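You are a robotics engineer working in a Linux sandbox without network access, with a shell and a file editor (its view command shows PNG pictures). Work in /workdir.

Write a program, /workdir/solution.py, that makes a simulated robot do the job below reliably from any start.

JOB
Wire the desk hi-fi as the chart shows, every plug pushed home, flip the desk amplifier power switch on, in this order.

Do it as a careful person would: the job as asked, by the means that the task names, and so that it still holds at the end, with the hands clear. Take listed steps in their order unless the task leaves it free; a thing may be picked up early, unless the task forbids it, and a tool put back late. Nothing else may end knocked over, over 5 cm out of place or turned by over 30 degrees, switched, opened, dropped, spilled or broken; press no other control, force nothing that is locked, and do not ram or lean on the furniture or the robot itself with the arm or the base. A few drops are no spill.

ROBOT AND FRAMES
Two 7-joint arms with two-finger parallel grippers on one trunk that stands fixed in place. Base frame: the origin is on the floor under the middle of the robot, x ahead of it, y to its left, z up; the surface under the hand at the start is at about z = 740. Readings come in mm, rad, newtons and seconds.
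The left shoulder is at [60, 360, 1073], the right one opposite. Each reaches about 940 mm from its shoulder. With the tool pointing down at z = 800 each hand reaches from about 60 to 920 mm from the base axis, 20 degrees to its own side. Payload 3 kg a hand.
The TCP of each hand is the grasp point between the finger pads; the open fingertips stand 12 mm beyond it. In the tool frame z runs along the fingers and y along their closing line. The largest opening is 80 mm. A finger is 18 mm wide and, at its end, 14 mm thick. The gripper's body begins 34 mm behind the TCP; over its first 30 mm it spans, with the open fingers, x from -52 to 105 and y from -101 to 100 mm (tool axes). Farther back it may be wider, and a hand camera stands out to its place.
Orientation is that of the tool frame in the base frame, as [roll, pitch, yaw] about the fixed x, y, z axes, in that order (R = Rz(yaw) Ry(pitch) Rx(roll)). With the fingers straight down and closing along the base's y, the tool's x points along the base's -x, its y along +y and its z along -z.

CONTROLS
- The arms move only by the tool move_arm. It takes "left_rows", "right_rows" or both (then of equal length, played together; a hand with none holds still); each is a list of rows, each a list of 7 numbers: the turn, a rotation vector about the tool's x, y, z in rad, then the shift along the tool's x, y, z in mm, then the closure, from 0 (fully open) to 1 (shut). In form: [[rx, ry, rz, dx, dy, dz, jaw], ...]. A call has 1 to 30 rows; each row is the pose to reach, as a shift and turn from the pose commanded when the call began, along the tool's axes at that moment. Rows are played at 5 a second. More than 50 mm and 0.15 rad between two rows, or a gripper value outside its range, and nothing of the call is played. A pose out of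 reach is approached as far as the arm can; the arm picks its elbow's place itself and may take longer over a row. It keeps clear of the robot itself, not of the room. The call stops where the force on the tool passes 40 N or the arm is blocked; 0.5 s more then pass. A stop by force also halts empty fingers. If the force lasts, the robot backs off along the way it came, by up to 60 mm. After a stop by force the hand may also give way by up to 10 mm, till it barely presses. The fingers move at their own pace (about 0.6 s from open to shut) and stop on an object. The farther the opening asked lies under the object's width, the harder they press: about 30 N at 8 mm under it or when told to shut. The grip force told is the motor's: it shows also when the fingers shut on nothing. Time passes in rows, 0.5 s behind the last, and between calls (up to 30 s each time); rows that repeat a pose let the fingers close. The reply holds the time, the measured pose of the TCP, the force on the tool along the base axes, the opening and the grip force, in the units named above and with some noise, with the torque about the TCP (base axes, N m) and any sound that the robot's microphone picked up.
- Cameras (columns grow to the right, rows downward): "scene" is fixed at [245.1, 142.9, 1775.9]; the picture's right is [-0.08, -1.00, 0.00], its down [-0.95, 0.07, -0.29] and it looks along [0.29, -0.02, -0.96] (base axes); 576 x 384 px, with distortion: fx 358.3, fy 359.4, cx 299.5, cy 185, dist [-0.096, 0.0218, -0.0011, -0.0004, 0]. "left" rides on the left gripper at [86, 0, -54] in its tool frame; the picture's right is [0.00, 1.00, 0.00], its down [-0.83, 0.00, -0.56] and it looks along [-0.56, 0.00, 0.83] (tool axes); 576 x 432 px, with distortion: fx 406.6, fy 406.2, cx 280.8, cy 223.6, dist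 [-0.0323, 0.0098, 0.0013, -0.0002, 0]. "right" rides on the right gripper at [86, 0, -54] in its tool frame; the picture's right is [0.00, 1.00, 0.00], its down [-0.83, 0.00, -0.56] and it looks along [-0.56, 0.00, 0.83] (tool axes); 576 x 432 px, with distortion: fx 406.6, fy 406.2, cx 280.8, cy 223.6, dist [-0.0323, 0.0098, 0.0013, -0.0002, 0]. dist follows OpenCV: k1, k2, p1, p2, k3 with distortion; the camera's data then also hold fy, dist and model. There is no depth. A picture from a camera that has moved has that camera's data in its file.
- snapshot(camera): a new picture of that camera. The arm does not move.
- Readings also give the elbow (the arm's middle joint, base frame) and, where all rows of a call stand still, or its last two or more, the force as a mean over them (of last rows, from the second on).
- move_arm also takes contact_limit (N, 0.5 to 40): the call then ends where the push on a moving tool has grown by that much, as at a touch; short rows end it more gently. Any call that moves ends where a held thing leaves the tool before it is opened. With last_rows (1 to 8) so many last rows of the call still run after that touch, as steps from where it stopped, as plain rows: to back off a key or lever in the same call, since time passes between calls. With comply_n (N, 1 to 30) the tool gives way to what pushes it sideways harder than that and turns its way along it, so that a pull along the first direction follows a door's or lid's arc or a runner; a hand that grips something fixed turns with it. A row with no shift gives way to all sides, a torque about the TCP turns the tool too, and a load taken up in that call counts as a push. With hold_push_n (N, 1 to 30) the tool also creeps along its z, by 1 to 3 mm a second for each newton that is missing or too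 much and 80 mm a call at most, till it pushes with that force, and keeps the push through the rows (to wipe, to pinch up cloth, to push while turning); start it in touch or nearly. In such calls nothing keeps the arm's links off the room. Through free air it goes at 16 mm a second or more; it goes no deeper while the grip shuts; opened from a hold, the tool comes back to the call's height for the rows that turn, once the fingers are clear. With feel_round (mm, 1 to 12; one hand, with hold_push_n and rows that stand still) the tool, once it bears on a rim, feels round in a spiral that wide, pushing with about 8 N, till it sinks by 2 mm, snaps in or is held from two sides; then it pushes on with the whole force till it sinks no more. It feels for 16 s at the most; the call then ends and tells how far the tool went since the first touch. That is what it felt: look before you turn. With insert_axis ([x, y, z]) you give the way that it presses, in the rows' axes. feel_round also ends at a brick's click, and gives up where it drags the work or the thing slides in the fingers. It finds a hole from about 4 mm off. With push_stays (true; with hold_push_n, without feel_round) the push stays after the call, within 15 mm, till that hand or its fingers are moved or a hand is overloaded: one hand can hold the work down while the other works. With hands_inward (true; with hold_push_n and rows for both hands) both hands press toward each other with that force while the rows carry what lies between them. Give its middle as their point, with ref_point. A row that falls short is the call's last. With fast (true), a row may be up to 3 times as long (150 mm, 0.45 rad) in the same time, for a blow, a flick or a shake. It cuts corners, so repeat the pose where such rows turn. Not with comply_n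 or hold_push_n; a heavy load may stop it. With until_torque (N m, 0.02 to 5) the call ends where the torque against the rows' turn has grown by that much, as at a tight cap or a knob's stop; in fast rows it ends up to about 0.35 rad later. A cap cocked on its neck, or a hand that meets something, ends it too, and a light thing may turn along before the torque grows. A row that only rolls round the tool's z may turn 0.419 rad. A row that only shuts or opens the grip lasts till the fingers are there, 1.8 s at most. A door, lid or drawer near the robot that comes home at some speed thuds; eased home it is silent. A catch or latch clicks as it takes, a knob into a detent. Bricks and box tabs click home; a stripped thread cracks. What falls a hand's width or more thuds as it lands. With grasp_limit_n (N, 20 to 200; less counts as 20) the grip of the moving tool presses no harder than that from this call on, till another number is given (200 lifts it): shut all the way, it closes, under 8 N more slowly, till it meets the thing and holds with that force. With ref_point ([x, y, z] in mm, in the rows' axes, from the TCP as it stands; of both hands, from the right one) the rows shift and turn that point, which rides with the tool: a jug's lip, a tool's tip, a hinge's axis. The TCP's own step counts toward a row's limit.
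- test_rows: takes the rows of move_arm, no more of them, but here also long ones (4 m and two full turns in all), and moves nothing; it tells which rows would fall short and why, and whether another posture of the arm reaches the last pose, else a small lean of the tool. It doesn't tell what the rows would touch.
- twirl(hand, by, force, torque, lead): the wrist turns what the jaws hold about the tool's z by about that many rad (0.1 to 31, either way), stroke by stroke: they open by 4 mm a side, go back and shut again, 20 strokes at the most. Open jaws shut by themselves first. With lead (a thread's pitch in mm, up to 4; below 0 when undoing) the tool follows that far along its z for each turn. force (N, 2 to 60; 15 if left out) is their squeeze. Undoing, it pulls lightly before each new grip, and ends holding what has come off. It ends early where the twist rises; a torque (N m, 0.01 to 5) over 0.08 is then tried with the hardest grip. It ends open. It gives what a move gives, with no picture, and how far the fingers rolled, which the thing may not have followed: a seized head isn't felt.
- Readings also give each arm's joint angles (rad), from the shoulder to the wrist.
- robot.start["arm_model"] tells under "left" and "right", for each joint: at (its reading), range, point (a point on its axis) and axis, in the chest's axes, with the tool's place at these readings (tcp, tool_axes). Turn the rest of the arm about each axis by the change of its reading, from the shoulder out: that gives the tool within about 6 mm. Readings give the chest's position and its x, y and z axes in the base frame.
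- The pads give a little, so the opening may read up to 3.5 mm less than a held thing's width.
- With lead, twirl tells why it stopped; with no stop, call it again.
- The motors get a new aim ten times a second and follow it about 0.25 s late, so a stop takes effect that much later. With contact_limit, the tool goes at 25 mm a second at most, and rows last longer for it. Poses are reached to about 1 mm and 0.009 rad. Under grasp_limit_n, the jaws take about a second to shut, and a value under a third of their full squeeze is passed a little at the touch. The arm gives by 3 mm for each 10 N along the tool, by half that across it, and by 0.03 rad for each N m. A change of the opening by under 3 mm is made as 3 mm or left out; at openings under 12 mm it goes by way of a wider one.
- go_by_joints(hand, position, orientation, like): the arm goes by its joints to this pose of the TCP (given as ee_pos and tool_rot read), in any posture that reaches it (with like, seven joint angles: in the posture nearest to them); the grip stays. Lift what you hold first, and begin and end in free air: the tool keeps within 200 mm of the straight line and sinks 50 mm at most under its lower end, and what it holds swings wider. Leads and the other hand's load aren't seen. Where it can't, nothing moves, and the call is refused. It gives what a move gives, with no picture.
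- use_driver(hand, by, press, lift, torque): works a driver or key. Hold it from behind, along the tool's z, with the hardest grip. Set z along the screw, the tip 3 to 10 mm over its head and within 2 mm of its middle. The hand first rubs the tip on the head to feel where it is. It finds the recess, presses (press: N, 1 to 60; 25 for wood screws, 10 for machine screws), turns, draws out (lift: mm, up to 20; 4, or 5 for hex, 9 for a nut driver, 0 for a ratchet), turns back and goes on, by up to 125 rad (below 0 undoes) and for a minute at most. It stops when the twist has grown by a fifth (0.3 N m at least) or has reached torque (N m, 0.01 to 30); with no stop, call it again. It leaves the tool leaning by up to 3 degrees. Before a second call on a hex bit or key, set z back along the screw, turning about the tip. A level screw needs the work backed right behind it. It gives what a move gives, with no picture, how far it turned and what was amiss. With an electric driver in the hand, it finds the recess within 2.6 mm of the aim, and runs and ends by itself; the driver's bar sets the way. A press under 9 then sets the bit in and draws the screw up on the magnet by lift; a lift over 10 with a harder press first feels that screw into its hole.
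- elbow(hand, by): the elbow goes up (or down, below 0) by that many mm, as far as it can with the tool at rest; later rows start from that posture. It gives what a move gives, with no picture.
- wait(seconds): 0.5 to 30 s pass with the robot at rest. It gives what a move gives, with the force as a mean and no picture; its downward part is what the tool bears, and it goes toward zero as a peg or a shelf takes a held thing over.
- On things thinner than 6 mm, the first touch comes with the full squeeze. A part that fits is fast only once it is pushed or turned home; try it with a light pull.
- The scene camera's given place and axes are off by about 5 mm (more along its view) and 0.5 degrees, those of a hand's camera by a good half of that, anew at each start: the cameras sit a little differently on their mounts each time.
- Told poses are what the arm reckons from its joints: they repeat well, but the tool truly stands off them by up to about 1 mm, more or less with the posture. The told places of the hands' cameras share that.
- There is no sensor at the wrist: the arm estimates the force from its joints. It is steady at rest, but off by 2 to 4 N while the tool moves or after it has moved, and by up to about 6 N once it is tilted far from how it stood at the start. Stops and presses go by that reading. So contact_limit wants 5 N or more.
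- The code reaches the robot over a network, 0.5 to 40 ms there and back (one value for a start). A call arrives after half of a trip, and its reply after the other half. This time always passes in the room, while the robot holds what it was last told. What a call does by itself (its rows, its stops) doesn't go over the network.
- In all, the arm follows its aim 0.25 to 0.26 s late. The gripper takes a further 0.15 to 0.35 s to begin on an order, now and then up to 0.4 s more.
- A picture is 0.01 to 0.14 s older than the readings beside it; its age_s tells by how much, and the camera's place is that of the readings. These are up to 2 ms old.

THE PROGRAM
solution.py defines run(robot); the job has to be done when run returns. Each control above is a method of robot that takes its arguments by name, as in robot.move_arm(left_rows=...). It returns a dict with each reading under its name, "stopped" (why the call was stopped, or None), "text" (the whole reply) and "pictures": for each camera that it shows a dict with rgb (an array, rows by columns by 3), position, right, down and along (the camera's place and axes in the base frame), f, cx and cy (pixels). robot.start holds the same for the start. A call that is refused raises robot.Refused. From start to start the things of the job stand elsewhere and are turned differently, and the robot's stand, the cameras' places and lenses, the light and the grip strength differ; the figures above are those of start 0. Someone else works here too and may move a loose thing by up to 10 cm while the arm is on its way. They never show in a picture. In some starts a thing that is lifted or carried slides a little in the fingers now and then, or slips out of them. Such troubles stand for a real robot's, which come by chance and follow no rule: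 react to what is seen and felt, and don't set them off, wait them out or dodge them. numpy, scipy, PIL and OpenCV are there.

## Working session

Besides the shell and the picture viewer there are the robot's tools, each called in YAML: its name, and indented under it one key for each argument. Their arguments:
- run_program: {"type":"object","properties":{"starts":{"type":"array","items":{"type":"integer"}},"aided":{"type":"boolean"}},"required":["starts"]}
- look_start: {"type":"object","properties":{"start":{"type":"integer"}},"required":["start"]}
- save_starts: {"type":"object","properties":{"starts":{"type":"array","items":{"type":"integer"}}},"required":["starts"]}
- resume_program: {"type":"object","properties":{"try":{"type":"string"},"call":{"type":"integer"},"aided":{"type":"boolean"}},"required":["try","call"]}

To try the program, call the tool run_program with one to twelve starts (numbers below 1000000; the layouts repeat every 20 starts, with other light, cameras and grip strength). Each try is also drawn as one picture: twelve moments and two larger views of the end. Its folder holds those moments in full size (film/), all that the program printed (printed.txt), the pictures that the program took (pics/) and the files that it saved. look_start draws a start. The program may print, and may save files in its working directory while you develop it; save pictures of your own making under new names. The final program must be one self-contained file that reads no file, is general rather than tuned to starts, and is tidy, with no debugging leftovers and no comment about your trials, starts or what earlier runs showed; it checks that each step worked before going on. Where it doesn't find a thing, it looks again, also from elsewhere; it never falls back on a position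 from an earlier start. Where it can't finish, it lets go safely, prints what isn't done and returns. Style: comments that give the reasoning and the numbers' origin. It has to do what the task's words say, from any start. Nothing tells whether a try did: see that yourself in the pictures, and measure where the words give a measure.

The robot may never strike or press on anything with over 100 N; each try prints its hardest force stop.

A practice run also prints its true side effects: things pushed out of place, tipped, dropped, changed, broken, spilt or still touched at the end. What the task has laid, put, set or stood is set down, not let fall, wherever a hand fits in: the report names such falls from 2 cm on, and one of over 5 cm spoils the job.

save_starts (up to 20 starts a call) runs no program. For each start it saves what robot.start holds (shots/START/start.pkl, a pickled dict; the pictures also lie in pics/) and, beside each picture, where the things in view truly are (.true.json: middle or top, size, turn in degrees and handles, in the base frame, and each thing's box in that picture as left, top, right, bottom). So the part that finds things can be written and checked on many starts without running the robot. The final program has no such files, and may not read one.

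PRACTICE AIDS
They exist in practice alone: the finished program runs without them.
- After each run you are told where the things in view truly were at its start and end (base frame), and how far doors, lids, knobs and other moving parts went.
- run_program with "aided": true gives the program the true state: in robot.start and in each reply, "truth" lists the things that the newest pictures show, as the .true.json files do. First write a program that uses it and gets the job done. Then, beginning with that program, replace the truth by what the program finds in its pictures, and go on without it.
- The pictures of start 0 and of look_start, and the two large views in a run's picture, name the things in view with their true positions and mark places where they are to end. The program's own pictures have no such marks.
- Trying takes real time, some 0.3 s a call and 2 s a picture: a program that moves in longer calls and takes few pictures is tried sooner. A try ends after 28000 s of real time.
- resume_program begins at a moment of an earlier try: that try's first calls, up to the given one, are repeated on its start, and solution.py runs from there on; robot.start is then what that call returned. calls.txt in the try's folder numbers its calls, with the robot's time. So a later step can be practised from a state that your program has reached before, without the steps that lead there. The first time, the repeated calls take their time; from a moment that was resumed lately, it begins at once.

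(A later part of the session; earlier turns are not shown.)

```bash
cd /workdir; cat src/a_head.py src/b_see.py
```

```text
"""Wire the desk hi-fi as its chart shows, then switch the amplifier on.

The chart joins each lead to the two sockets that bear its colour. For every socket the
robot finds a plug of that colour from above, measures the socket from the front, takes
the plug, measures how it sits in the fingers, feels it into the hole and looks whether
it is home. A plug that cannot be taken where it lies is first moved to a free spot.

Lengths are in mm, forces in N and angles in degrees unless said otherwise. The frame of
a plug has x along its pins, that of a box has x into its socket face; both have z up.
"""
import itertools
import re
from collections import Counter, namedtuple
from functools import lru_cache

import cv2
import numpy as np
from scipy.optimize import least_squares
from scipy.spatial.transform import Rotation

# ---------------------------------------------------------------------------------------
# The hi-fi. Sizes are measured on the parts; where they stand is found anew in each run.
# ---------------------------------------------------------------------------------------

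DESK = 740.0
LYING = DESK + 7.0              # axis of a lying plug: both kinds are 14 thick
SOCKET_HEIGHT = DESK + 36.3
FACE_FOOT = DESK + 8.0          # the boxes stand on a recessed plinth
BOX_DEPTH = 150.0
SLIDE = 36.0                    # a pushed box is backed by the riser behind it within this way

# Along a plug's axis, from its middle: the black strain relief runs from -reach to rear,
# the coloured body on to front, the brass on to reach. The box's face is at seat when the
# plug is home. The TCP goes at grip, the fingers leaning forward by tilt: so the hand
# stays clear of the box when the plug is home, and the hand camera clear of the desk.
# pin is the length that goes into the socket; the plug stays there if let go spare short of home.
Kind = namedtuple('Kind', 'width reach rear front seat pins relief grip tilt pin spare')
PHONO = Kind(14.0, 24.5, -14.5, 11.5, 15.5, (0.0,), 4.0, -5.5, 22.0, 9.0, 0.0)
BANANA = Kind(32.0, 27.0, -17.0, 11.0, 11.0, (-9.5, 9.5), 4.6, -18.0, 27.0, 16.0, 7.0)
KINDS = {'orange': PHONO, 'white': PHONO, 'red': PHONO, 'green': BANANA, 'blue': BANANA}

# sockets: colour -> place to the left of the face's middle. tone: see View.
# extras: what stands on top, as (x from, x to, y from, y to, height over the desk).
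BoxType = namedtuple('BoxType', 'width height tone sockets extras')
BOX_TYPES = {
    'amplifier': BoxType(260, 70, (0.63, -0.1, -1.27),
                         {'white': 105.0, 'red': 63.0, 'blue': -5.0, 'green': -80.0},
                         [(55, 150, -50, 50, 142), (55, 150, -130, 130, 112)]),
    'converter': BoxType(140, 66, (-0.02, 0.07, -0.1),
                         {'orange': 42.5, 'white': -3.5, 'red': -46.0}, [(50, 110, -30, 30, 120)]),
    'player': BoxType(150, 69, (-0.03, 0.1, -0.83), {'orange': -35.0}, []),
    'left speaker': BoxType(110, 190, (0.03, -0.06, -1.45), {'blue': 0.0}, []),
    'right speaker': BoxType(110, 190, (0.03, -0.06, -1.45), {'green': 0.0}, []),
}

# The chart: the boxes that each lead joins.
CHART = {
    'orange': ('player', 'converter'),
    'white': ('converter', 'amplifier'),
    'red': ('converter', 'amplifier'),
    'green': ('amplifier', 'right speaker'),
    'blue': ('left speaker', 'amplifier'),
}
CORD_LENGTHS = {'orange': 285, 'white': 295, 'red': 295, 'green': 350, 'blue': 850}

# On the amplifier's top, in that box's frame: the pilot lamp, and the pivot of the power
# switch, a lever of 15 that leans towards the face when off and away from it when on.
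LAMP = np.array([22.0, -45.0, DESK + 72 - SOCKET_HEIGHT])
SWITCH_PIVOT = np.array([27.0, -85.0, DESK + 70 - SOCKET_HEIGHT])

UP = np.array([0.0, 0.0, 1.0])


class Pose:
    """A frame, given by its origin and the matrix whose columns are its axes."""

    def __init__(self, origin, axes=np.eye(3)):
        self.origin = np.array(origin, float)
        self.axes = axes

    def __call__(self, points):
        return np.asarray(points, float) @ self.axes.T + self.origin

    def __matmul__(self, inner):
        return Pose(self(inner.origin), self.axes @ inner.axes)

    def inverse(self):
        return Pose(-self.origin @ self.axes, self.axes.T)

    def shifted(self, by):
        return Pose(self.origin + by, self.axes)

    @property
    def heading(self):
        """Read off the y axis, which stays level in plugs, boxes and tools alike."""
        return float(np.degrees(np.arctan2(-self.axes[0, 1], self.axes[1, 1])))


def turn(heading, pitch=0.0):
    """Axes of a thing that points along heading, its nose lowered by pitch."""
    return Rotation.from_euler('ZY', [heading, pitch], degrees=True).as_matrix()


def ahead(heading):
    return turn(heading)[:, 0]


def tool_pose(origin, heading, tilt):
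    """Fingers down, leaning along heading by tilt, with the camera behind them."""
    return Pose(origin, turn(heading, -tilt) @ np.diag([-1.0, 1.0, -1.0]))


def wrap(angle):
    return (angle + 180.0) % 360.0 - 180.0


def grid(*axes):
    """All combinations of the given values, one to a row."""
    return np.stack(np.meshgrid(*axes, indexing='ij'), -1).reshape(-1, len(axes)).astype(float)


def circle(radius, count):
    angles = np.linspace(0, 2 * np.pi, count, endpoint=False)
    return radius * np.c_[np.cos(angles), np.sin(angles)]


def ramp(values, start, end):
    """0 at start, 1 at end."""
    return np.clip((values - start) / (end - start), 0.0, 1.0)


class Box:
    """A box of the hi-fi; its pose has the origin mid-face at the height of the sockets."""

    def __init__(self, name, pose):
        self.name, self.pose, self.type = name, pose, BOX_TYPES[name]
        self.filled = set()     # colours of the sockets that hold a plug

    def socket(self, colour):
        return self.pose @ Pose([0, self.type.sockets[colour], 0])

    def place(self, colour, socket):
        """Put the box where it has that socket at that pose."""
        self.pose = socket @ Pose([0, -self.type.sockets[colour], 0])

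    def seat(self, colour):
        """The pose of a plug that is home."""
        return self.socket(colour) @ Pose([-KINDS[colour].seat, 0, 0])

    def blocks(self, plugs=True):
        """The room it takes up, as (x from, x to, y from, y to, height over the desk)."""
        half = self.type.width / 2
        blocks = [(0, BOX_DEPTH, -half, half, self.type.height), *self.type.extras]
        for colour in self.filled if plugs else ():
            kind, y = KINDS[colour], self.type.sockets[colour]
            blocks.append((-kind.seat - kind.reach, 0, y - kind.width / 2, y + kind.width / 2,
                           SOCKET_HEIGHT + 7 - DESK))
        return np.array(blocks, float)


# ---------------------------------------------------------------------------------------
# Seeing
# ---------------------------------------------------------------------------------------

def to_pixels(picture, points):
    """Points in the camera's frame -> column and row, by OpenCV's lens model."""
    depth = np.maximum(points[..., 2], 1.0)
    x, y = points[..., 0] / depth, points[..., 1] / depth
    k1, k2, p1, p2, k3 = picture.get('dist', np.zeros(5))
    r2 = np.minimum(x * x + y * y, 2.0)
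    gain = 1 + r2 * (k1 + r2 * (k2 + r2 * k3))
    u = x * gain + 2 * p1 * x * y + p2 * (r2 + 2 * x * x)
    v = y * gain + p1 * (r2 + 2 * y * y) + 2 * p2 * x * y
    return np.stack([picture['f'] * u + picture['cx'],
                     picture.get('fy', picture['f']) * v + picture['cy']], -1)


def sample(image, pixels):
    """The image at fractional pixels; NaN outside it."""
    flat = pixels.reshape(-1, 2).astype(np.float32)
    rows = np.resize(flat, (-(-len(flat) // 1024), 1024, 2))    # remap limits each side
    values = cv2.remap(image, rows, None, cv2.INTER_LINEAR, borderValue=[np.nan] * 4)
    channels = image.shape[2:]
    return values.reshape(-1, *channels)[:len(flat)].reshape(*pixels.shape[:-1], *channels)


def search(score, spans, steps):
    """The best parameters within +-spans, and their score: a full grid, then finer ones."""
    steps = np.array(steps, float)
    trials = grid(*[np.arange(-span, span + step / 2, step) for span, step in zip(spans, steps)])
    for _ in range(5):
        scores = score(trials)
        best = trials[scores.argmax()]
        steps = steps / 2
        trials = best + grid(*[(0, -1, 1)] * len(steps)) * steps
    return best, float(scores.max())


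def finger_points(opening, side):
    """Corners of one finger in the tool frame: 14 thick at the pad, 26 from 20 behind the TCP."""
    return np.array([(x, side * (opening / 2 + y), z) for x in (-8.75, 8.75)
                     for z, thickness in ((12.2, 14), (-5, 15), (-20, 26), (-34, 26))
                     for y in (0, thickness)])


def pad_edges(opening):
    """Points on the outline of the black finger pads, their tangents, and the pads' middles."""
    # Straight pieces of one pad's outline, y counted from its gripping face; point counts.
    pieces = [((6.3, 1.5, 11.71), (6.3, 8.0, 11.71), 8), ((8.75, 9.38, 8.5), (8.75, 9.43, -4.5), 8),
              ((7.0, 8.03, -5.7), (-6.0, 8.08, -5.7), 8), ((-9.32, 0.26, 5.5), (-9.32, 0.26, 9.0), 3),
              ((-5.5, 0.26, 12.56), (-3.0, 0.26, 12.56), 3)]
    points = np.vstack([np.linspace(a, b, n) for a, b, n in pieces]) + [0, opening / 2, 0]
    tangents = np.vstack([np.tile(np.subtract(b, a), (n, 1)) for a, b, n in pieces])
    middles = np.tile([0, opening / 2 + 4, 3], (len(points), 1))
    return [np.vstack([part, part * [1, -1, 1]]) for part in (points, tangents, middles)]


def image_normals(project, points, tangents):
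    along = project(points + 0.01 * tangents) - project(points)
    return along[..., ::-1] * [1, -1] / np.linalg.norm(along, axis=-1, keepdims=True)


def calibrate_mount(picture, told, opening):
    """The camera's true pose in the tool frame, from the pads against the desk; else None.

    The told mount is off by some 3 mm and 0.25 degrees, too much for a 4.5 mm hole.
    """
    def mount(error):
        return Pose(told.origin + error[:3], Rotation.from_rotvec(error[3:]).as_matrix() @ told.axes)

    def project(points, error=np.zeros(6)):
        return to_pixels(picture, mount(error).inverse()(points))

    def contrast(pixels, reach):
        return np.nan_to_num(sample(grey, pixels + reach * normals) - sample(grey, pixels - reach * normals))

    grey = cv2.GaussianBlur(picture['rgb'].mean(2, dtype=np.float32), (0, 0), 0.8)
    points, tangents, middles = pad_edges(opening)
    normals = image_normals(project, points, tangents)
    normals *= np.sign(((project(points) - project(middles)) * normals).sum(1))[:, None]
    shift, _ = search(lambda shifts: np.clip(contrast(project(points - shifts[:, None]), 2), -30, 30).sum(1),
                      (10, 10, 10), (0.7, 0.7, 0.7))
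    error, spread = np.r_[shift, 0, 0, 0], np.array([3, 3, 3, 0.003, 0.003, 0.003])
    for reach in (4, 2, 2):
        # The edge lies at the middle of the brightness step along each normal.
        offsets = np.arange(-reach, reach + 0.05, 0.1)[:, None]
        steps = contrast(project(points, error) + offsets[..., None] * normals, 1)
        peak = offsets[steps.argmax(0), 0]
        weights = np.clip(steps - 0.6 * steps.max(0), 0, None) * (abs(offsets - peak) < 2.5) + 1e-9
        edges = project(points, error) + ((weights * offsets).sum(0) / weights.sum(0))[:, None] * normals
        good = (steps.max(0) > 6) & (abs(peak) < reach - 0.05) & (edges[:, 1] < len(grey) - 5)
        fit = least_squares(
            lambda e: np.r_[((project(points, e) - edges) * normals).sum(1)[good] / 0.3, e / spread],
            error, loss='soft_l1', x_scale=spread)
        error = fit.x
    # Good edges fit to 0.15 px; 30 points are both pads' two longest pieces.
    return mount(error) if (abs(fit.fun[:-6]) < 1.5).sum() >= 30 else None


def desk_hue(tones):
    """The hue that most of the light comes in. The desk's is (0.12, -0.26), but for a cast of up to 0.2."""
    hues = grid(np.arange(-0.2, 0.45, 0.03), np.arange(-0.6, 0.05, 0.03))
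    votes = np.exp(tones[:, 2]) @ (np.linalg.norm(tones[:, None, :2] - hues, axis=2) < 0.05)
    return hues[(votes * np.exp(-((hues - (0.12, -0.26)) ** 2).sum(1) / 0.08)).argmax()]


class View:
    """A hand camera's picture, with the fingers blanked out (NaN).

    tone holds log(red/green), log(blue/green) and log brightness, each less that of the
    cream desk, which takes out the light's and the camera's colour cast. hue is the first
    two of the desk, if they are known for this camera.
    """

    def __init__(self, picture, tool, mount, opening, hue=None):
        self.picture, self.tool, self.camera = picture, tool, tool @ mount
        self.rgb = cv2.GaussianBlur(picture['rgb'].astype(np.float32), (0, 0), 0.8)
        log = np.log(self.rgb + 4)
        tone = np.dstack([log[..., 0] - log[..., 1], log[..., 2] - log[..., 1], log.mean(2)])
        near = tone[:len(tone) * 2 // 3:3, ::3].reshape(-1, 3)
        cream = np.linalg.norm(near[:, :2] - (desk_hue(near[::4]) if hue is None else hue), axis=1) < 0.1
        desk = np.median(near[cream] if cream.any() else near, 0)
        self.hue, self.tone = desk[:2], tone - desk
        fingers = np.zeros(log.shape[:2], np.uint8)
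        for side in (-1, 1):
            corners = self.project(tool(finger_points(opening + 1, side)))
            cv2.fillConvexPoly(fingers, cv2.convexHull(corners.round().astype(np.int32)), 1)
        self.rgb[fingers > 0] = self.tone[fingers > 0] = np.nan

    def project(self, points):
        return to_pixels(self.picture, self.camera.inverse()(points))

    def tone_at(self, points):
        return sample(self.tone, self.project(points))

    def cast(self, points, height):
        """Where the lines of sight through points reach that height."""
        rays = np.asarray(points) - self.camera.origin
        return self.camera.origin + rays * ((height - self.camera.origin[2]) / rays[..., 2:])

    def edge_score(self, points, normals, groups):
        """How well outlines (trials x points x 3) lie on colour steps.

        Steps are averaged within each group before taking their size, so that grain cancels,
        and the root keeps one strong edge from outvoting several faint ones.
        """
        pixels = self.project(points)
        steps = np.nan_to_num(sample(self.rgb, pixels + 1.2 * normals) - sample(self.rgb, pixels - 1.2 * normals))
        members = (groups == np.unique(groups)[:, None]).astype(np.float32)
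        sizes = members.sum(1)
        means = np.linalg.norm((members / sizes[:, None]) @ steps, axis=-1)
        return np.sqrt(means + 1) @ sizes


def likeness(tone, colour):
    """0..1: how much tones look like that material.

    The bounds lie about half way between the materials' tones: red (1.1, 0), orange
    (0.55, -0.6), brass (0.17, -0.55), green (-0.7, -0.3), blue (-0.4, 0.7), white
    (-0.04, 0.11, brighter than the desk by 0.2), black (darker than the desk by 1.3).
    """
    red, blue, light = np.moveaxis(np.nan_to_num(tone), -1, 0)
    if colour == 'red':
        return ramp(red, 0.4, 0.7) * ramp(blue, -0.38, -0.22)
    if colour == 'orange':
        return ramp(red, 0.25, 0.4) * ramp(blue, -0.18, -0.33) * ramp(red, 0.95, 0.8)
    if colour == 'brass':
        return ramp(blue, -0.12, -0.3) * ramp(red, 0.45, 0.3) * ramp(red, -0.1, 0.0)
    if colour == 'green':
        return ramp(red, -0.2, -0.4) * ramp(blue, 0.1, -0.05)
    if colour == 'blue':
        return ramp(blue, 0.25, 0.45)
    if colour == 'white':
        return ramp(blue, 0.03, 0.07) * ramp(light, -0.08, 0.08) * ramp(red, -0.25, -0.15)
    return ramp(light, -0.6, -1.0) * ramp(abs(red), 0.55, 0.3)


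SOCKET_MISFIT = 0.55       # a true socket stays under this; bare faces and loose plugs are above


def socket_pattern(box_type, colour):
    """A socket's patches as (points in its frame, tone), tones as on the shaded face.

    A phono socket is a coloured ring, 18 across, round a brass one of 10. A speaker socket
    is a coloured field of 42 x 22 with a black (left) and a red disc of 13.
    """
    paint = {'orange': (0.48, -0.75, -0.68), 'red': (0.9, -0.23, -0.93), 'white': (-0.02, 0.05, 0.05),
             'blue': (-0.37, 0.64, -0.75), 'green': (-0.65, -0.42, -1.0)}[colour]
    if KINDS[colour] is PHONO:
        patches = [(circle(6.8, 6)[:3], paint), (circle(6.8, 6)[3:], paint),
                   (circle(3.0, 4), (0.18, -0.3, -0.4)), ([(14, 0), (-14, 0), (0, -14)], box_type.tone)]
    else:
        patches = [([(18.5, 7), (18.5, -7), (0, 7)], paint), ([(-18.5, 7), (-18.5, -7), (0, -7)], paint),
                   (circle(4.3, 4) - [9.5, 0], (0.75, 0.04, -0.9)), (circle(4.3, 4) + [9.5, 0], (-0.07, 0.08, -1.33)),
                   ([(27, 0), (-27, 0), (12, -16), (-12, -16)], box_type.tone)]
    return [(np.insert(np.array(points, float), 0, 0, axis=1), np.array(tone)) for points, tone in patches]


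def socket_misfit(view, box_type, colour, places, axes=np.eye(3)):
    """0..1 for each place: how unlike that socket it looks (NaN if out of sight)."""
    misfits = []
    for points, tone in socket_pattern(box_type, colour):
        seen = view.tone_at(places[:, None] + points @ axes.T).mean(1)
        # Blur and gloss wash a hue out by up to a third; shade moves the brightness by 0.5.
        spread = np.r_[0.16 + 0.35 * abs(tone[:2]), 0.5]
        misfits.append(1 - np.exp(-0.5 * (((seen - tone) / spread) ** 2).sum(1)))
    return np.mean(misfits, 0)


def find_box(views, name, colours, others):
    """A box's pose to about 5 mm, by these sockets of it in views from afar; else None."""
    box_type = BOX_TYPES[name]
    xs, ys = np.arange(480, 900, 2), np.arange(-640, 760, 2)        # as far as the hands reach
    places = grid(xs, ys, [SOCKET_HEIGHT])
    taken = np.zeros(len(ys), bool)
    for other in others:
        taken |= abs(ys - other.pose.origin[1]) < other.type.width / 2 + 40
    maps = {}
    for colour in colours:
        misfit = np.fmin.reduce([socket_misfit(view, box_type, colour, places) for view in views])
        maps[colour] = np.nan_to_num(misfit, nan=1.0).reshape(len(xs), len(ys))
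    least, pose = SOCKET_MISFIT, None
    for heading in range(-12, 13, 2) if len(colours) > 1 else [0]:
        cells = {colour: ahead(heading + 90)[:2] * box_type.sockets[colour] / 2 for colour in colours}
        misfit = np.mean([np.roll(maps[colour], -cells[colour].round().astype(int), (0, 1)) for colour in colours], 0)
        misfit[:, taken] = 1.0
        i, j = np.unravel_index(misfit.argmin(), misfit.shape)
        if misfit[i, j] < least:
            least, pose = misfit[i, j], Pose([xs[i], ys[j], SOCKET_HEIGHT], turn(heading))
    return pose


def socket_outline(colour):
    """Points, tangents and edge groups of a socket's rings, in its frame."""
    rings = [(0, 2.25), (0, 5), (0, 8.5)] if KINDS[colour] is PHONO else \
        [(y, radius) for y in BANANA.pins for radius in (3.2, 6.5)]
    unit = circle(1, 20)
    points = np.vstack([unit * radius + [y, 0] for y, radius in rings])
    tangents = np.tile(unit[:, ::-1] * [-1, 1], (len(rings), 1))
    return np.insert(points, 0, 0, 1), np.insert(tangents, 0, 0, 1), np.arange(len(points)) // len(unit)


def socket_is_open(view, colour, socket):
    """Whether it shows all round: a phono socket's brass about the dark hole, a speaker socket's red disc.

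    An empty socket scores 0.7 or more, a filled one 0.25 or less.
    """
    def ring(radius, y=0.0):
        return view.tone_at(socket(np.insert(circle(radius, 8) + [y, 0], 0, 0, 1)))

    marks = ring(3.6)[:, 2] - np.median(ring(0.8)[:, 2]) if KINDS[colour] is PHONO else ring(4.8, BANANA.pins[0])[:, 0]
    return np.sort(marks)[1] > 0.45


def along_face(view, box, colour, socket):
    """A socket's frame turned along the shadow's edge, which is seen some 4 before the face's foot."""
    half = box.type.width / 2 - 8
    ys = np.arange(-half, half, 2.5) - box.type.sockets[colour]
    points, left = socket(grid([-4], ys, [FACE_FOOT - SOCKET_HEIGHT])), socket.axes[:, 1]
    normals = image_normals(view.project, points, left)

    def score(trials):
        inward = trials[:, :1] - np.tan(np.radians(trials[:, 1:])) * ys
        return view.edge_score(points + inward[..., None] * socket.axes[:, 0], normals, np.arange(len(ys)) // 10)

    (_, angle), _ = search(score, (6, 14), (0.5, 0.5))
    return Pose(socket.origin, turn(socket.heading + angle))


def measure_socket(view, box, colour):
    """An empty socket's pose, as fitted to its rings and the face's foot; None if not there."""
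    def with_place(socket, span):
        points, tangents, groups = socket_outline(colour)
        points, tangents = socket(points), tangents @ socket.axes.T
        normals = image_normals(view.project, points, tangents)
        shift, _ = search(lambda trials: view.edge_score(points + np.insert(trials, 2, 0, 1)[:, None], normals, groups),
                          (span, span), (0.5, 0.5))
        return socket.shifted(np.r_[shift, 0])

    socket = box.socket(colour)
    shifts = grid(np.arange(-30, 31), np.arange(-30, 31), [0])
    misfit = np.nan_to_num(socket_misfit(view, box.type, colour, socket.origin + shifts, socket.axes), nan=1.0)
    misfit += 0.01 * np.maximum(np.linalg.norm(shifts, axis=1) - 16, 0)     # the next socket is 42 away
    if misfit.min() > SOCKET_MISFIT:
        return None
    socket = with_place(socket.shifted(shifts[misfit.argmin()]), 3.5)
    socket = with_place(along_face(view, box, colour, socket), 1.0)
    return socket if socket_is_open(view, colour, socket) else None
```

```bash
cd /workdir; cat src/c_plugs.py
```

```text
def plug_parts(kind):
    """A plug's convex parts as corner points: strain relief, body, then the brass."""
    def turned(*profile, y=0.0):
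        return np.vstack([np.insert(circle(radius, 16) + [y, 0], 0, x, 1) for x, radius in profile])

    relief = turned((-kind.reach, 2.9), (kind.rear, kind.relief))
    if kind is PHONO:
        body = turned((kind.rear, 5.5), (kind.rear + 2, 6.9), (kind.front - 1, 6.9), (kind.front, 6.2))
        return [relief, body, turned((kind.front, 5.5), (kind.seat, 5.5)), turned((kind.seat, 1.6), (kind.reach, 1.6))]
    corners = grid((kind.rear + 1.5, kind.front - 1.5), (-14.5, 14.5), (-5.5, 5.5))      # rounded by 1.5
    body = (corners[:, None] + 1.5 * np.vstack([np.eye(3), -np.eye(3)])).reshape(-1, 3)
    return [relief, body, *[turned((kind.front, 2), (kind.reach, 2), y=y) for y in kind.pins]]


def plug_outline(view, kind, pose):
    """The outlines of a plug's parts that show in the view: points in its frame, normals, groups."""
    parts = plug_parts(kind)
    eye = pose.inverse()(view.camera.origin)
    points, normals, groups, nearer = [], [], [], []
    for index in sorted(range(len(parts)), key=lambda i: np.linalg.norm(parts[i].mean(0) - eye)):
        pixels = view.project(pose(parts[index])).astype(np.float32)
        hull = cv2.convexHull(pixels, returnPoints=False)[:, 0]
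        for a, b in zip(hull, np.roll(hull, -1)):
            du, dv = pixels[b] - pixels[a]
            length = np.hypot(du, dv)
            count = int(np.ceil(length / 3))
            for share in (np.arange(count) + 0.5) / max(count, 1):
                pixel = (pixels[a] + share * (pixels[b] - pixels[a])).tolist()
                if all(cv2.pointPolygonTest(other, pixel, True) < -1 for other in nearer):
                    points.append(parts[index][a] + share * (parts[index][b] - parts[index][a]))
                    normals.append((dv / length, -du / length))
                    groups.append(8 * index + round(np.arctan2(dv, du) * 4 / np.pi) % 8)
        nearer.append(pixels[hull])
    return np.array(points), np.array(normals), np.array(groups)


def fit_plug(view, colour, pose, spans, steps, doubts=np.inf):
    """The plug's pose near the given one, by its outlines; None if no such plug shows there.

    spans and steps are for x, y, z, heading and pitch in the plug's frame. A change by one
    of its doubts must pay for itself with 1 % more score.
    """
    kind = KINDS[colour]
    free = np.flatnonzero(spans)

    def changes(trials):
        full = np.zeros((len(trials), 5))
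        full[:, free] = trials
        return full

    def score(trials):
        change = changes(trials)
        turns = Rotation.from_euler('ZY', change[:, 3:], degrees=True).as_matrix()
        placed = pose(points @ turns.transpose(0, 2, 1) + change[:, None, :3])
        return view.edge_score(placed, normals, groups) / (1 + 0.01 * ((change / doubts) ** 2).sum(1))

    points, normals, groups = plug_outline(view, kind, pose)
    change = changes(search(score, np.array(spans)[free], np.array(steps)[free])[0][None])[0]
    pose = pose @ Pose(change[:3], turn(*change[3:]))
    return pose if plug_shows(view, colour, pose) else None


def has_colours(colour, body, relief):
    """Whether the first tones have the lead's colour and the second are a black strain relief's."""
    if np.isnan(body[:, 0]).mean() > 0.5 or np.isnan(relief[:, 0]).mean() > 0.5:
        return False
    body, relief = np.nanmedian(body, 0), np.nanmedian(relief, 0)
    if colour == 'white':       # in the hand's shade it is no brighter than the desk, only still neutral
        return bool(np.hypot(body[0], body[1] - 0.05) < 0.2 and body[2] - relief[2] > 0.7)
    return bool(likeness(body, colour) > 0.4 and likeness(relief, 'black') > 0.4)


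def plug_shows(view, colour, pose):
    kind = KINDS[colour]
    across = np.linspace(-1, 1, 5) * (kind.width / 2 - 3.5)
    body = view.tone_at(pose(grid(np.linspace(kind.rear + 3, kind.front - 3, 5), across, [5.5])))
    relief = view.tone_at(pose(grid((kind.rear - 5, kind.rear - 3), (-1.5, 0, 1.5), [3.0])))
    return has_colours(colour, body, relief)


def fit_plugged(view, colour, seat):
    """The pose of a plug that is in its socket, even if that has moved or the plug droops; else None."""
    seat = seat.shifted(-0.7 * UP)      # the play of the pin in its hole
    for spans in ((9, 5, 0, 3, 0), (20, 16, 0, 8, 0)):
        plug = fit_plug(view, colour, seat, spans, (1.3, 1, 1, 3, 1))
        plug = plug and fit_plug(view, colour, plug, (3, 1, 0, 3, 9), (0.7, 0.5, 1, 1.5, 1.5), doubts=(9, 9, 1, 9, 5))
        if plug:
            mouth = plug([KINDS[colour].seat, 0, 0])
            return plug.shifted(view.cast(mouth, seat.origin[2]) - mouth)
    return None


def fit_held_plug(view, colour, pose):
    """A held plug's pose, given the one it has if it lay flat and has not slid; else None.

    The pads fix its side and heading, and from behind a slide along its axis hardly shows.
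    That leaves its height and pitch, which the upper halves of four rims tell.
    """
    kind = KINDS[colour]
    arc = circle(1, 36)[3:16]
    rises = np.arange(-14, 14.01, 0.1)

    def rim(x, section, brighter=0):
        """For each rise: how sharp a step (of that sign, going outwards) lies there, and its row."""
        points = pose(np.insert(section, 0, x, 1))
        normals = image_normals(view.project, points, np.insert(np.gradient(section, axis=0), 0, 0, 1) @ pose.axes.T)
        normals *= np.sign(normals[len(arc) // 2, 1])       # the picture is upside down
        pixels = view.project(points + rises[:, None, None] * pose.axes[:, 2])
        steps = np.nan_to_num(sample(view.rgb, pixels + 1.2 * normals) - sample(view.rgb, pixels - 1.2 * normals))
        size = np.sqrt(1 + np.linalg.norm(np.clip(brighter * steps.mean(1), 0, None) if brighter else steps.mean(1), axis=1))
        # The glossy top mirrors the room in soft streaks, which must not count.
        sharpness = size - (np.roll(size, 9) + np.roll(size, -9)) / 2
        at = middles + slopes * x
        return np.interp(at, rises, sharpness), np.interp(at, rises, pixels[:, len(arc) // 2, 1])

    middles, slopes = grid(np.arange(-7, 7.01, 0.1), np.arange(-0.35, 0.351, 0.005)).T
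    top = arc * 6.9 if kind is PHONO else np.c_[arc[:, 0] * 13, np.full(len(arc), 6.9)]
    cord, _ = rim(-kind.reach, arc * 2.5, -1)
    relief, _ = rim(kind.rear, arc * kind.relief, 1)
    rear, rear_row = rim(kind.rear + 1.3, top)
    front, front_row = rim(kind.front - 1, top)
    front[front_row < rear_row + 4] = 0.5        # hidden behind the rear rim, if the plug points down
    best = (cord + relief + rear + front - 0.05 * middles ** 2 - 10 * slopes ** 2).argmax()
    middle, slope = middles[best], slopes[best]
    seen = pose @ Pose([0, 0, middle], turn(0, -np.degrees(np.arctan(slope))))
    face = view.tone_at(seen(np.insert(arc[2:-2] * 5.6, 0, kind.rear, 1)))
    black = view.tone_at(seen(np.insert(arc[2:-2] * 3.5, 0, kind.rear - 3, 1)))
    if not has_colours(colour, face, black):
        return None
    # Its lower end lay on the desk, which is known better than camera and arm measure (to 1.5).
    return seen.shifted(-np.clip(middle + min(slope * kind.rear, slope * kind.front), -1.5, 1.0) * pose.axes[:, 2])


class DeskMap:
    """What a view from above shows in front of the boxes, on a 1 mm grid."""

    SHAPE = (360, 520)      # about what the camera sees from the look-down pose

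    def __init__(self, view, boxes, aim):
        self.view, self.boxes, self.aim = view, boxes, aim
        self.corner = np.round(view.camera.origin[:2] - (170, 260))
        self.cells = grid(*map(np.arange, self.SHAPE)).reshape(*self.SHAPE, 2) + self.corner
        points = np.insert(self.cells, 2, LYING, axis=2)
        tone = view.tone_at(points)
        tone[[0, -1]] = tone[:, [0, -1]] = np.nan       # what lies off the map is read at its rim
        self.out_of_sight = np.isnan(tone[..., 0])
        for box in boxes.values():
            inside = box.pose.inverse()(points)
            tone[(inside[..., 0] > -1) & (abs(inside[..., 1]) < box.type.width / 2 + 30)] = np.nan
        self.unseen = np.isnan(tone[..., 0])
        tone = np.nan_to_num(tone)
        # The desk's front edge parts strips that are mostly unlike the desk from those that are like it.
        strange = (np.hypot(tone[..., 0], tone[..., 1]) > 0.3) | (tone[..., 2] < -0.8)
        votes = np.cumsum(cv2.blur(np.where(self.unseen, 0, strange - 0.5), (161, 1)), 0)
        self.out_of_sight |= np.arange(self.SHAPE[0])[:, None] < votes.argmax(0)
        self.unseen |= self.out_of_sight
        tone[self.unseen] = 0
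        clear = votes.max(0) > 4
        self.edge = self.corner[0] + np.median(votes.argmax(0)[clear]) if clear.sum() > 200 else None
        # Brightness counts against the desk near by, since the arms throw wide soft shadows.
        light = np.clip(tone[..., 2] * 64 + 160, 0, 255).astype(np.uint8)
        tone[..., 2] -= np.where(self.unseen, 0, (cv2.medianBlur(light, 61) - 160.0) / 64)
        self.looks = {name: likeness(tone, name) for name in (*KINDS, 'brass', 'black')}
        self.leads = {}
        for colour in KINDS:
            _, labels, stats, _ = cv2.connectedComponentsWithStats((self.looks[colour] > 0.5).astype(np.uint8))
            self.leads[colour] = (labels > 0) & (stats[labels, cv2.CC_STAT_AREA] >= 20)    # less is grain

    def read(self, layer, points):
        index = np.clip(np.round(points[..., :2] - self.corner).astype(int), 0, np.subtract(self.SHAPE, 1))
        return layer[index[..., 0], index[..., 1]]

    def centres(self, plug):
        """Off the picture's middle, heights show as shifts and the plug's surroundings are cut off."""
        x, y, _ = plug.origin - self.aim
        return -85 < x < 120 and abs(y) < 80 and self.shows(plug)

    def shows(self, plug):
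        return not self.read(self.out_of_sight, plug(grid((-24, -12, 0, 12), (-6, 6), [0]))).any()

    def crowds(self, other, colour, plug):
        """Whether another lead passes within 20 of a plug or its first 40 of cord, without lying on that."""
        near = plug(grid(np.arange(-65, 12, 2), np.arange(-20, 21, 2), [0]))
        return (self.read(self.leads[other], near).sum() > 15
                and sum(self.read(self.leads[other], piece(grid(range(-2, 3), [0], [0]))).sum()
                        for piece in self.cord(colour, plug, 50)) < 3)

    def plugs(self, colour):
        """Poses of the loose plugs of one colour, the surest first."""
        kind, own = KINDS[colour], self.looks[colour]
        half, along = kind.width / 2, np.linspace(kind.rear + 2.5, kind.front - 2.5, 6)
        template = [(own, grid(along, np.linspace(2 - half, half - 2, 5))),                     # body
                    (own, grid(along, (-half - 3.5, half + 3.5))),                              # beside it
                    (self.looks['black'], grid(np.linspace(2 - kind.reach, kind.rear - 2.5, 4), (-1.5, 0, 1.5))),
                    (self.looks['brass'], grid(np.linspace(kind.front + 3, kind.reach - 3, 5), kind.pins)),
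                    (own, grid(-kind.reach - np.arange(3, 9, 2), [0]))]                         # cord
        # A cord, 4.5 thick, fills 0.4 of a square of 11.
        places = self.cells[::2, ::2][cv2.blur(own, (11, 11))[::2, ::2] > 0.42][:8000]
        headings = np.arange(-180, 180, 5)
        body, beside, relief, brass, cord = np.array(
            [[self.read(layer, places[:, None] + points @ turn(heading)[:2, :2].T).mean(1) for heading in headings]
             for layer, points in template])
        scores = (0.4 * (body - beside) + 0.3 * relief + 0.15 * (brass + cord)) * (body > 0.5) * (body - beside > 0.3)
        # Plugs in sockets stand 29 higher, and so seem further off. They are wiped out with those found.
        known = [Pose(self.view.cast(box.seat(colour).origin, LYING), box.pose.axes)
                 for box in self.boxes.values() if colour in box.filled]
        found = []
        while scores.size and len(known) + len(found) < 2:
            for plug in known + found:
                x, y, _ = plug.inverse()(np.insert(places, 2, LYING, 1)).T
                scores[:, (abs(x + 15) < 40) & (abs(y) < half + 3)] = 0
            i, j = np.unravel_index(scores.argmax(), scores.shape)
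            if scores[i, j] < 0.5:      # a plug in full sight scores about 0.9, one with a cord across it 0.7
                break
            rough = Pose([*places[j], LYING], turn(headings[i]))
            found.append(fit_plug(self.view, colour, rough, (3, 2, 0, 8, 0), (0.7, 0.7, 1, 2, 1)) or rough)
        return [plug for plug in found if self.shows(plug)]

    def cord(self, colour, plug, length):
        """Poses along a plug's cord, 5 apart and pointing towards the plug.

        The best hundred courses are followed at once, which carries over where leads cross it.
        """
        own = cv2.GaussianBlur(self.looks[colour], (0, 0), 1.5)
        courses, scores = np.array([[[*plug([-KINDS[colour].reach, 0, 0])[:2], plug.heading]]]), np.zeros(1)
        for _ in range(length // 5):
            index, bend = grid(range(len(courses)), (-16, -8, 0, 8, 16)).T
            courses = courses[index.astype(int)]
            heading = np.radians(courses[:, -1, 2] + bend)
            points = courses[:, -1, :2] - 5 * np.c_[np.cos(heading), np.sin(heading)]
            scores = scores[index.astype(int)] + self.read(own, points) - (bend / 40) ** 2
            best = np.argsort(-scores)[:100]
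            courses, scores = np.hstack([courses, np.c_[points, np.degrees(heading)][:, None]])[best], scores[best]
        return [Pose([x, y, LYING], turn(heading)) for x, y, heading in courses[0]]
```

```bash
cd /workdir; cat src/d_plan.py
```

```text
# ---------------------------------------------------------------------------------------
# Planning
# ---------------------------------------------------------------------------------------

HOVER = DESK + 68.0         # TCP height at which fingers and a held plug pass over all cords
LOW_TIPS = 0.8              # fingertips this far over the desk hold a plug well below its axis
HIGH_TIPS = 5.3             # ... and this far over it they pass over a lying cord (4.5 to 5 thick)
PINCH_OPENING = 17.0        # round a cord

# The hand without its fingers, in the tool frame.
HAND_HULL = np.vstack([
    *[grid((-x, x), np.linspace(-100, 100, 21), [z]) for x, z in ((16.4, -34), (23, -60), (31, -90))],  # body
    grid([-52], (-16, 0, 16), (-45.5, -65, -85)),                                   # case on its front
    *[grid([x], (-22, 0, 22), [z]) for x, z in ((78, -63), (98, -49), (112, -69))],     # camera
    *[np.insert(circle(50, 16), 2, z, 1) for z in (-107, -140, -180)]])             # wrist

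# firm: the plug will sit straight and deep enough in the fingers to be pushed home.
# covered: its nose lies under another cord, which it would take along if lifted there.
Grasp = namedtuple('Grasp', 'cost tool opening firm covered')


def hand_points(opening, load=()):
    return np.vstack([HAND_HULL, finger_points(opening, 1), finger_points(opening, -1), *load])


def clearance(boxes, points):
    """Least distance of points (... x n x 3) from the boxes and the plugs in them."""
    least = np.full(points.shape[:-2], np.inf)
    for box in boxes.values():
        x, y, _ = np.moveaxis(box.pose.inverse()(points), -1, 0)
        for x0, x1, y0, y1, height in box.blocks():
            outside = np.maximum.reduce([x0 - x, x - x1, y0 - y, y - y1, points[..., 2] - DESK - height])
            least = np.minimum(least, outside.min(-1))
    return least


def headway(boxes, box, points):
    """How far these points can follow a sliding box before they meet another one."""
    others = {name: other for name, other in boxes.items() if other is not box}
    free = clearance(others, points + np.arange(SLIDE)[:, None, None] * box.pose.axes[:, 0]) > 0.5
    return float(np.cumprod(free).sum())


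def between(a, b, shares):
    """Poses along the straight way from a to b."""
    turning = Rotation.from_matrix(a.axes.T @ b.axes).as_rotvec()
    return [Pose(a.origin + share * (b.origin - a.origin), a.axes @ Rotation.from_rotvec(share * turning).as_matrix())
            for share in shares]


def distances(a, b):
    """Shift in mm and turn in rad between two poses."""
    return np.linalg.norm(b.origin - a.origin), Rotation.from_matrix(a.axes.T @ b.axes).magnitude()


def route(boxes, start, goal, points):
    """Poses that take the points (tool frame) to the goal: straight, else round by the front."""
    def room(poses):
        return clearance(boxes, np.array([pose(points) for pose in poses])).min()

    def detour(back_first, back_last, rise):
        height = max(start.origin[2], goal.origin[2]) + rise
        first, last = start.shifted([-back_first, 0, 0]), goal.shifted([-back_last, 0, 0])
        return [first, first.shifted(UP * (height - first.origin[2])),
                last.shifted(UP * (height - last.origin[2])), last, goal]

    def ways():
        yield [goal]
        backs = (0, 25, 60, 120)
        for choice in sorted(itertools.product(backs, backs, (0, 40, 150)), key=sum):
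            yield detour(*choice)

    wanted = min(10.0, room([start]), room([goal])) - 0.5       # 10 covers the arm's lag in bends
    best, best_room = None, -np.inf
    for way in ways():
        legs = [(a, b, distances(a, b)) for a, b in zip([start] + way, way)]
        way_room = min(room(between(a, b, np.linspace(0, 1, 2 + int(shift / 8 + turning / 0.08))))
                       for a, b, (shift, turning) in legs)
        if way_room > best_room:
            best, best_room = [b for _, b, (shift, turning) in legs if shift > 0.01 or turning > 1e-4], way_room
        if best_room >= wanted:
            break
    return best


def gripping_pose(plug, along, tilt, skew=0.0, tips=LOW_TIPS):
    """The tool about a lying plug, its lowest fingertip corner `tips` over the desk."""
    x, y, _ = plug([along, 0, 0])
    drop = 12.3 * np.cos(np.radians(tilt)) + 8.75 * abs(np.sin(np.radians(tilt)))
    return tool_pose([x, y, DESK + tips + drop], plug.heading + skew, tilt)


def plug_footprint(kind):
    """Points 1 apart that fill a plug as seen from above."""
    points = grid(np.arange(-kind.reach, kind.reach + 0.1), np.arange(-kind.width / 2, kind.width / 2 + 0.1), [0])
    x, y, _ = points.T
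    on_pin = np.any([abs(y - pin) <= 2 for pin in kind.pins], 0)
    return points[np.where(x < kind.rear, abs(y) <= 4, (x <= kind.seat) | on_pin)]


class Clutter:
    """How much room the other things on the desk leave round one plug."""

    def __init__(self, desk, colour, plug):
        self.desk = desk
        own = np.zeros(desk.SHAPE, np.uint8)
        index = np.clip(np.round(plug(plug_footprint(KINDS[colour]))[:, :2] - desk.corner).astype(int),
                        0, np.subtract(desk.SHAPE, 1))
        own[index[:, 0], index[:, 1]] = 1
        wide = cv2.dilate(own, np.ones((9, 9))) > 0     # a plug 14 high, seen aslant, looks larger
        brass = cv2.morphologyEx((desk.looks['brass'] > 0.6).astype(np.uint8), cv2.MORPH_OPEN, np.ones((2, 2))) > 0
        others = np.any([lead for name, lead in desk.leads.items() if name != colour], 0)
        # Blurred edges of a plug take on other colours, but only in slivers.
        others &= ~wide | (cv2.morphologyEx(others.astype(np.uint8), cv2.MORPH_OPEN, np.ones((3, 3))) > 0)
        things = others | ((desk.leads[colour] | brass) & ~wide)
        bodies = cv2.morphologyEx(things.astype(np.uint8), cv2.MORPH_OPEN, np.ones((9, 9))) > 0
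        crossing = others & (cv2.erode(own, np.ones((3, 3))) > 0)
        hanging, fixed = np.zeros((2, *desk.SHAPE), bool)
        for name, box in filled_sockets(desk.boxes):       # a cord comes down to the desk some 130 from its socket
            hanging |= desk.leads[name] & (np.linalg.norm(desk.cells - desk.boxes[box].seat(name).origin[:2], axis=2) < 130)
            fixed |= desk.leads[name] & others
        self.to_things = self.distance(things)
        self.to_tall_things = self.distance(bodies | (brass & ~wide) | crossing | (hanging & things))
        self.to_other_leads = self.distance(others | desk.unseen)
        self.to_fixed_leads = self.distance(fixed)

    @staticmethod
    def distance(mask):
        return cv2.distanceTransform((~mask).astype(np.uint8), cv2.DIST_L2, 5)

    def room(self, layer, tool, opening, strip=True):
        """Free distance round the fingertips, with or without the strip that they sweep in closing."""
        half = opening / 2 + 14.5
        tips = grid(np.linspace(-8.75, 8.75, 7), np.linspace(-half, half, int(half / 1.5)), [12.2])
        return float(self.desk.read(layer, tool(tips[strip | (abs(tips[:, 1]) > opening / 2 - 2)])).min())


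def plan_grasps(desk, colour, plug, seat):
    """Ways to take a lying plug, best first."""
    kind, clutter = KINDS[colour], Clutter(desk, colour, plug)
    footprint = plug(plug_footprint(kind))
    nose = plug(grid(np.arange(kind.front, kind.reach + 5, 2), kind.pins, [0]))
    covered = desk.read(clutter.to_other_leads, nose).min() < 6
    # Tilted fingers touch some 4 ahead of the TCP, so -8 centres them on a plug's body.
    alongs = (-5.5, -2.5, -9.0, -12.0) if kind is PHONO else (-9.0, -12.0, -15.0, -18.0)
    grasps = []
    # Near the shoulder the wrist allows less tilt; upright, the fingertips can stand over a cord.
    stances = [(kind.tilt - less, LOW_TIPS) for less in (0, 3, 6, 9)] + [(5.0, HIGH_TIPS), (kind.tilt, HIGH_TIPS)]
    for along, skew, (tilt, tips) in itertools.product(alongs, (0, -10, 10, -20, 20, -32, 32, -45, 45), stances):
        tool = gripping_pose(plug, along, tilt, skew, tips)
        # Centre the jaws on the part of the plug that lies between the pads.
        local = Pose(tool([0, 0, 8]), turn(tool.heading)).inverse()(footprint)
        across = local[abs(local[:, 0]) < 13, 1]
        tool = tool.shifted(tool.axes[:, 1] * (across.max() + across.min()) / 2)
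        seated = seat @ Pose(plug.origin, turn(plug.heading)).inverse() @ gripping_pose(plug, along, tilt)
        short = max(0, 2.5 - clearance(desk.boxes, seated(hand_points(kind.width))))
        # The jaws turn a plug square only if they bear on the middle of its body.
        most_skew = 20 if kind is PHONO else 10 * (along >= -12)
        firm = tips == LOW_TIPS and abs(skew) <= most_skew and short <= kind.spare
        for gap, gap_cost in ((8.0, 0), (5.0, 3), (3.0, 8)):
            opening = np.ptp(across) + 2 * gap
            room = clutter.room(clutter.to_things if tips == LOW_TIPS else clutter.to_tall_things, tool, opening)
            if room < 2:
                continue
            room = min(room, clearance(desk.boxes, tool(hand_points(opening))) - 1)
            if room < 2:
                continue
            cost = (gap_cost + 0.4 * abs(skew) + 0.7 * abs(along - alongs[0]) + 25 * np.exp(-room / 4)
                    + (10 * (short > 0) + 2 * short if firm else 50)
                    + (kind.tilt - tilt if tips == LOW_TIPS else 10 + tilt / 2))
            grasps.append(Grasp(cost, tool, opening, firm, covered))
    return sorted(grasps, key=lambda grasp: grasp.cost)


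def hanging_cord(colour, sockets):
    """Outline of a lead's stiff cord where it stands out over the desk from one or two sockets."""
    if len(sockets) == 1:
        return np.float32([sockets[0][:2], sockets[0][:2] - (120, 0)])
    right, left = sorted((socket[:2] for socket in sockets), key=lambda socket: socket[1])
    radius = (left[1] - right[1]) / 2
    legs = 40 + (CORD_LENGTHS[colour] - np.pi * radius) / 2         # the cord begins 40 from the face
    bow = (left + right) / 2 - (legs, 0) + circle(radius, 24)[6:19]
    return np.float32([left + (99, 0), *bow, right + (99, 0)])


def hanging_cords(boxes, plugged):
    """The outlines for all leads, if these sockets, as (colour, name of box), are filled."""
    ends = {colour: [boxes[name].socket(colour).origin for name in names if (colour, name) in plugged]
            for colour, names in CHART.items()}
    return [hanging_cord(colour, sockets) for colour, sockets in ends.items() if sockets]


def depth_in(outline, point):
    """How far a point lies inside an outline; outside it is negative."""
    return cv2.pointPolygonTest(outline, (float(point[0]), float(point[1])), True)


def is_ringed(cords, point):
    return any(depth_in(cord, point) > 0 for cord in cords)


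def is_trapped(cords, point, socket):
    """Within a closed lead, its socket outside: carried there, it would drag that lead and its boxes along."""
    return any(depth_in(cord, point) > 0 > depth_in(cord, socket) for cord in cords)


def hindrance(cords, colour, point, socket):
    """What hanging cords add to the work of taking a plug, in extra handlings to be expected.

    The open fingers reach some 22 beyond its sides.
    """
    gaps = np.array([max(abs(depth_in(cord, point)) - KINDS[colour].width / 2, 0) for cord in cords])
    return 2 * np.exp(-(gaps / 27) ** 2).sum() + 0.4 * is_ringed(cords, point) + 3 * is_trapped(cords, point, socket)


def filled_sockets(boxes):
    return frozenset((colour, box.name) for box in boxes.values() for colour in box.filled)


def partner_of(socket):
    colour, name = socket
    return colour, next(other for other in CHART[colour] if other != name)


def rank_sockets(boxes, plugs):
    """For each socket with a known plug: the hindrance of the best order that begins with it."""
    sockets = {(colour, name): boxes[name].socket(colour).origin for colour in CHART for name in CHART[colour]}

    def trailed(key):
        """A light plug goes a third of the way to where its cord, 95 wide, would have it beside its partner."""
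        plug, first = plugs[key].origin, sockets[partner_of(key)]
        beside = first + [-90, np.copysign(95, sockets[key][1] - first[1]), 0]
        return plug + (beside - plug) * (0.33 if KINDS[key[0]] is PHONO else 0.0)

    def cost(key, plugged):
        place = trailed(key) if partner_of(key) in plugs and partner_of(key) in plugged else plugs[key].origin
        return hindrance(cords_of(plugged), key[0], place, sockets[key]) + least(plugged | {key})

    @lru_cache(None)
    def cords_of(plugged):
        return hanging_cords(boxes, plugged)

    @lru_cache(None)
    def least(plugged):
        return min((cost(key, plugged) for key in plugs if key not in plugged), default=0.0)

    return {key: cost(key, filled_sockets(boxes)) for key in plugs}


def free_spots(desk, colour, plug, seat):
    """Where to lay a plug so that it can be taken firmly, best first: before its socket, clear of other leads."""
    kind, clutter = KINDS[colour], Clutter(desk, colour, plug)
    cords = hanging_cords(desk.boxes, filled_sockets(desk.boxes))
    # Within 130 of the face even the shortest cord is slack with its other end plugged in.
    spots = [Pose([*seat([-x, y, 0])[:2], LYING], seat.axes)
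             for x, y in grid(np.arange(55, 120, 8), np.arange(-96, 97, 8))]

    def cost(spot):
        room = min(clutter.room(clutter.to_other_leads, gripping_pose(spot, kind.grip, kind.tilt), kind.width + 10),
                   desk.read(clutter.to_other_leads, spot(plug_footprint(kind))).min())
        return (200 * np.exp(-room / 8) + 100 * hindrance(cords, colour, spot.origin, seat.origin)
                + 0.6 * abs(seat.inverse()(spot.origin)[1]) + 0.3 * abs(distances(spot, plug)[0] - 50))

    return sorted(spots, key=cost)


def plan_drags(desk, colour, plug, seat):
    """Ways to draw a plug free by its cord, best first, as the opening and the tool's poses."""
    def ways(pinch, piece, stiff):
        """To a free spot, first out backwards from under what lies on it; else just away. With their costs."""
        for (rank, spot), back in itertools.product(enumerate(spots), (40, 0)):
            goal = Pose(spot.origin, turn(plug.heading + stiff * np.clip(wrap(spot.heading - plug.heading), -25, 25)))
            yield 0.3 * rank + 5 * (back == 0), pinch.shifted(-back * ahead(plug.heading)), goal @ plug.inverse() @ pinch
        for pull, aside in itertools.product((70, 40), (0, 40, -40, 80, -80)):
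            yield 80 - pull / 2, pinch, pinch.shifted(-pull * ahead(piece.heading + aside))

    def works(pinch, way, length, opening):
        path = np.linspace(way[0].origin, way[1].origin, 8)
        pulls = distances(way[1], plug)[0] - distances(way[0], plug)[0] > 0.5 * distances(*way)[0]
        slack = all(np.linalg.norm(path - anchor, axis=1).max() < 0.8 * (CORD_LENGTHS[colour] - length)
                    for anchor in anchors)
        sides = {tuple(depth_in(cord, point) > -15 for cord in cords if len(cord) > 2) for point in (pinch.origin, *path)}
        return ((length <= stiff_length or pulls) and slack and len(sides) == 1
                and min(clearance(desk.boxes, pose(hand_points(opening))) for pose in way) > 3)

    stiff_length = 35       # only so short a piece of cord can push its plug, or turn it a little
    clutter, cords = Clutter(desk, colour, plug), hanging_cords(desk.boxes, filled_sockets(desk.boxes))
    anchors = [box.seat(colour)([-KINDS[colour].reach, 0, 0]) for box in desk.boxes.values() if colour in box.filled]
    pieces = list(zip(itertools.count(0, 5), desk.cord(colour, plug, 130)))[3::2]
    spots, drags = free_spots(desk, colour, plug, seat)[:80], []
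    # As a last resort, a loose cord that runs alongside is pinched and drawn along with it.
    for (length, piece), (opening, alone) in itertools.product(pieces, ((PINCH_OPENING, True), (28.0, False))):
        # A pinch is the same either way round; the camera is kept on the robot's side.
        pinch = gripping_pose(piece @ Pose([0, 0, 0], turn(180 * (abs(piece.heading) > 90))), 0, 5)
        room = min(clutter.room(clutter.to_other_leads, pinch, opening, alone),
                   clutter.room(clutter.to_fixed_leads, pinch, opening),
                   clearance(desk.boxes, pinch(hand_points(opening))))
        if room < 2 or desk.read(desk.looks[colour], piece.origin) < 0.4:
            continue
        for cost, *way in ways(pinch, piece, length <= stiff_length):
            if works(pinch, way, length, opening):
                cost += 25 * np.exp(-room / 4) + 0.3 * length + 20 * (not alone)
                drags.append((cost, opening, pinch, *(pose.shifted(5 * UP) for pose in way)))
                break
    return [drag[1:] for drag in sorted(drags, key=lambda drag: drag[0])]
```

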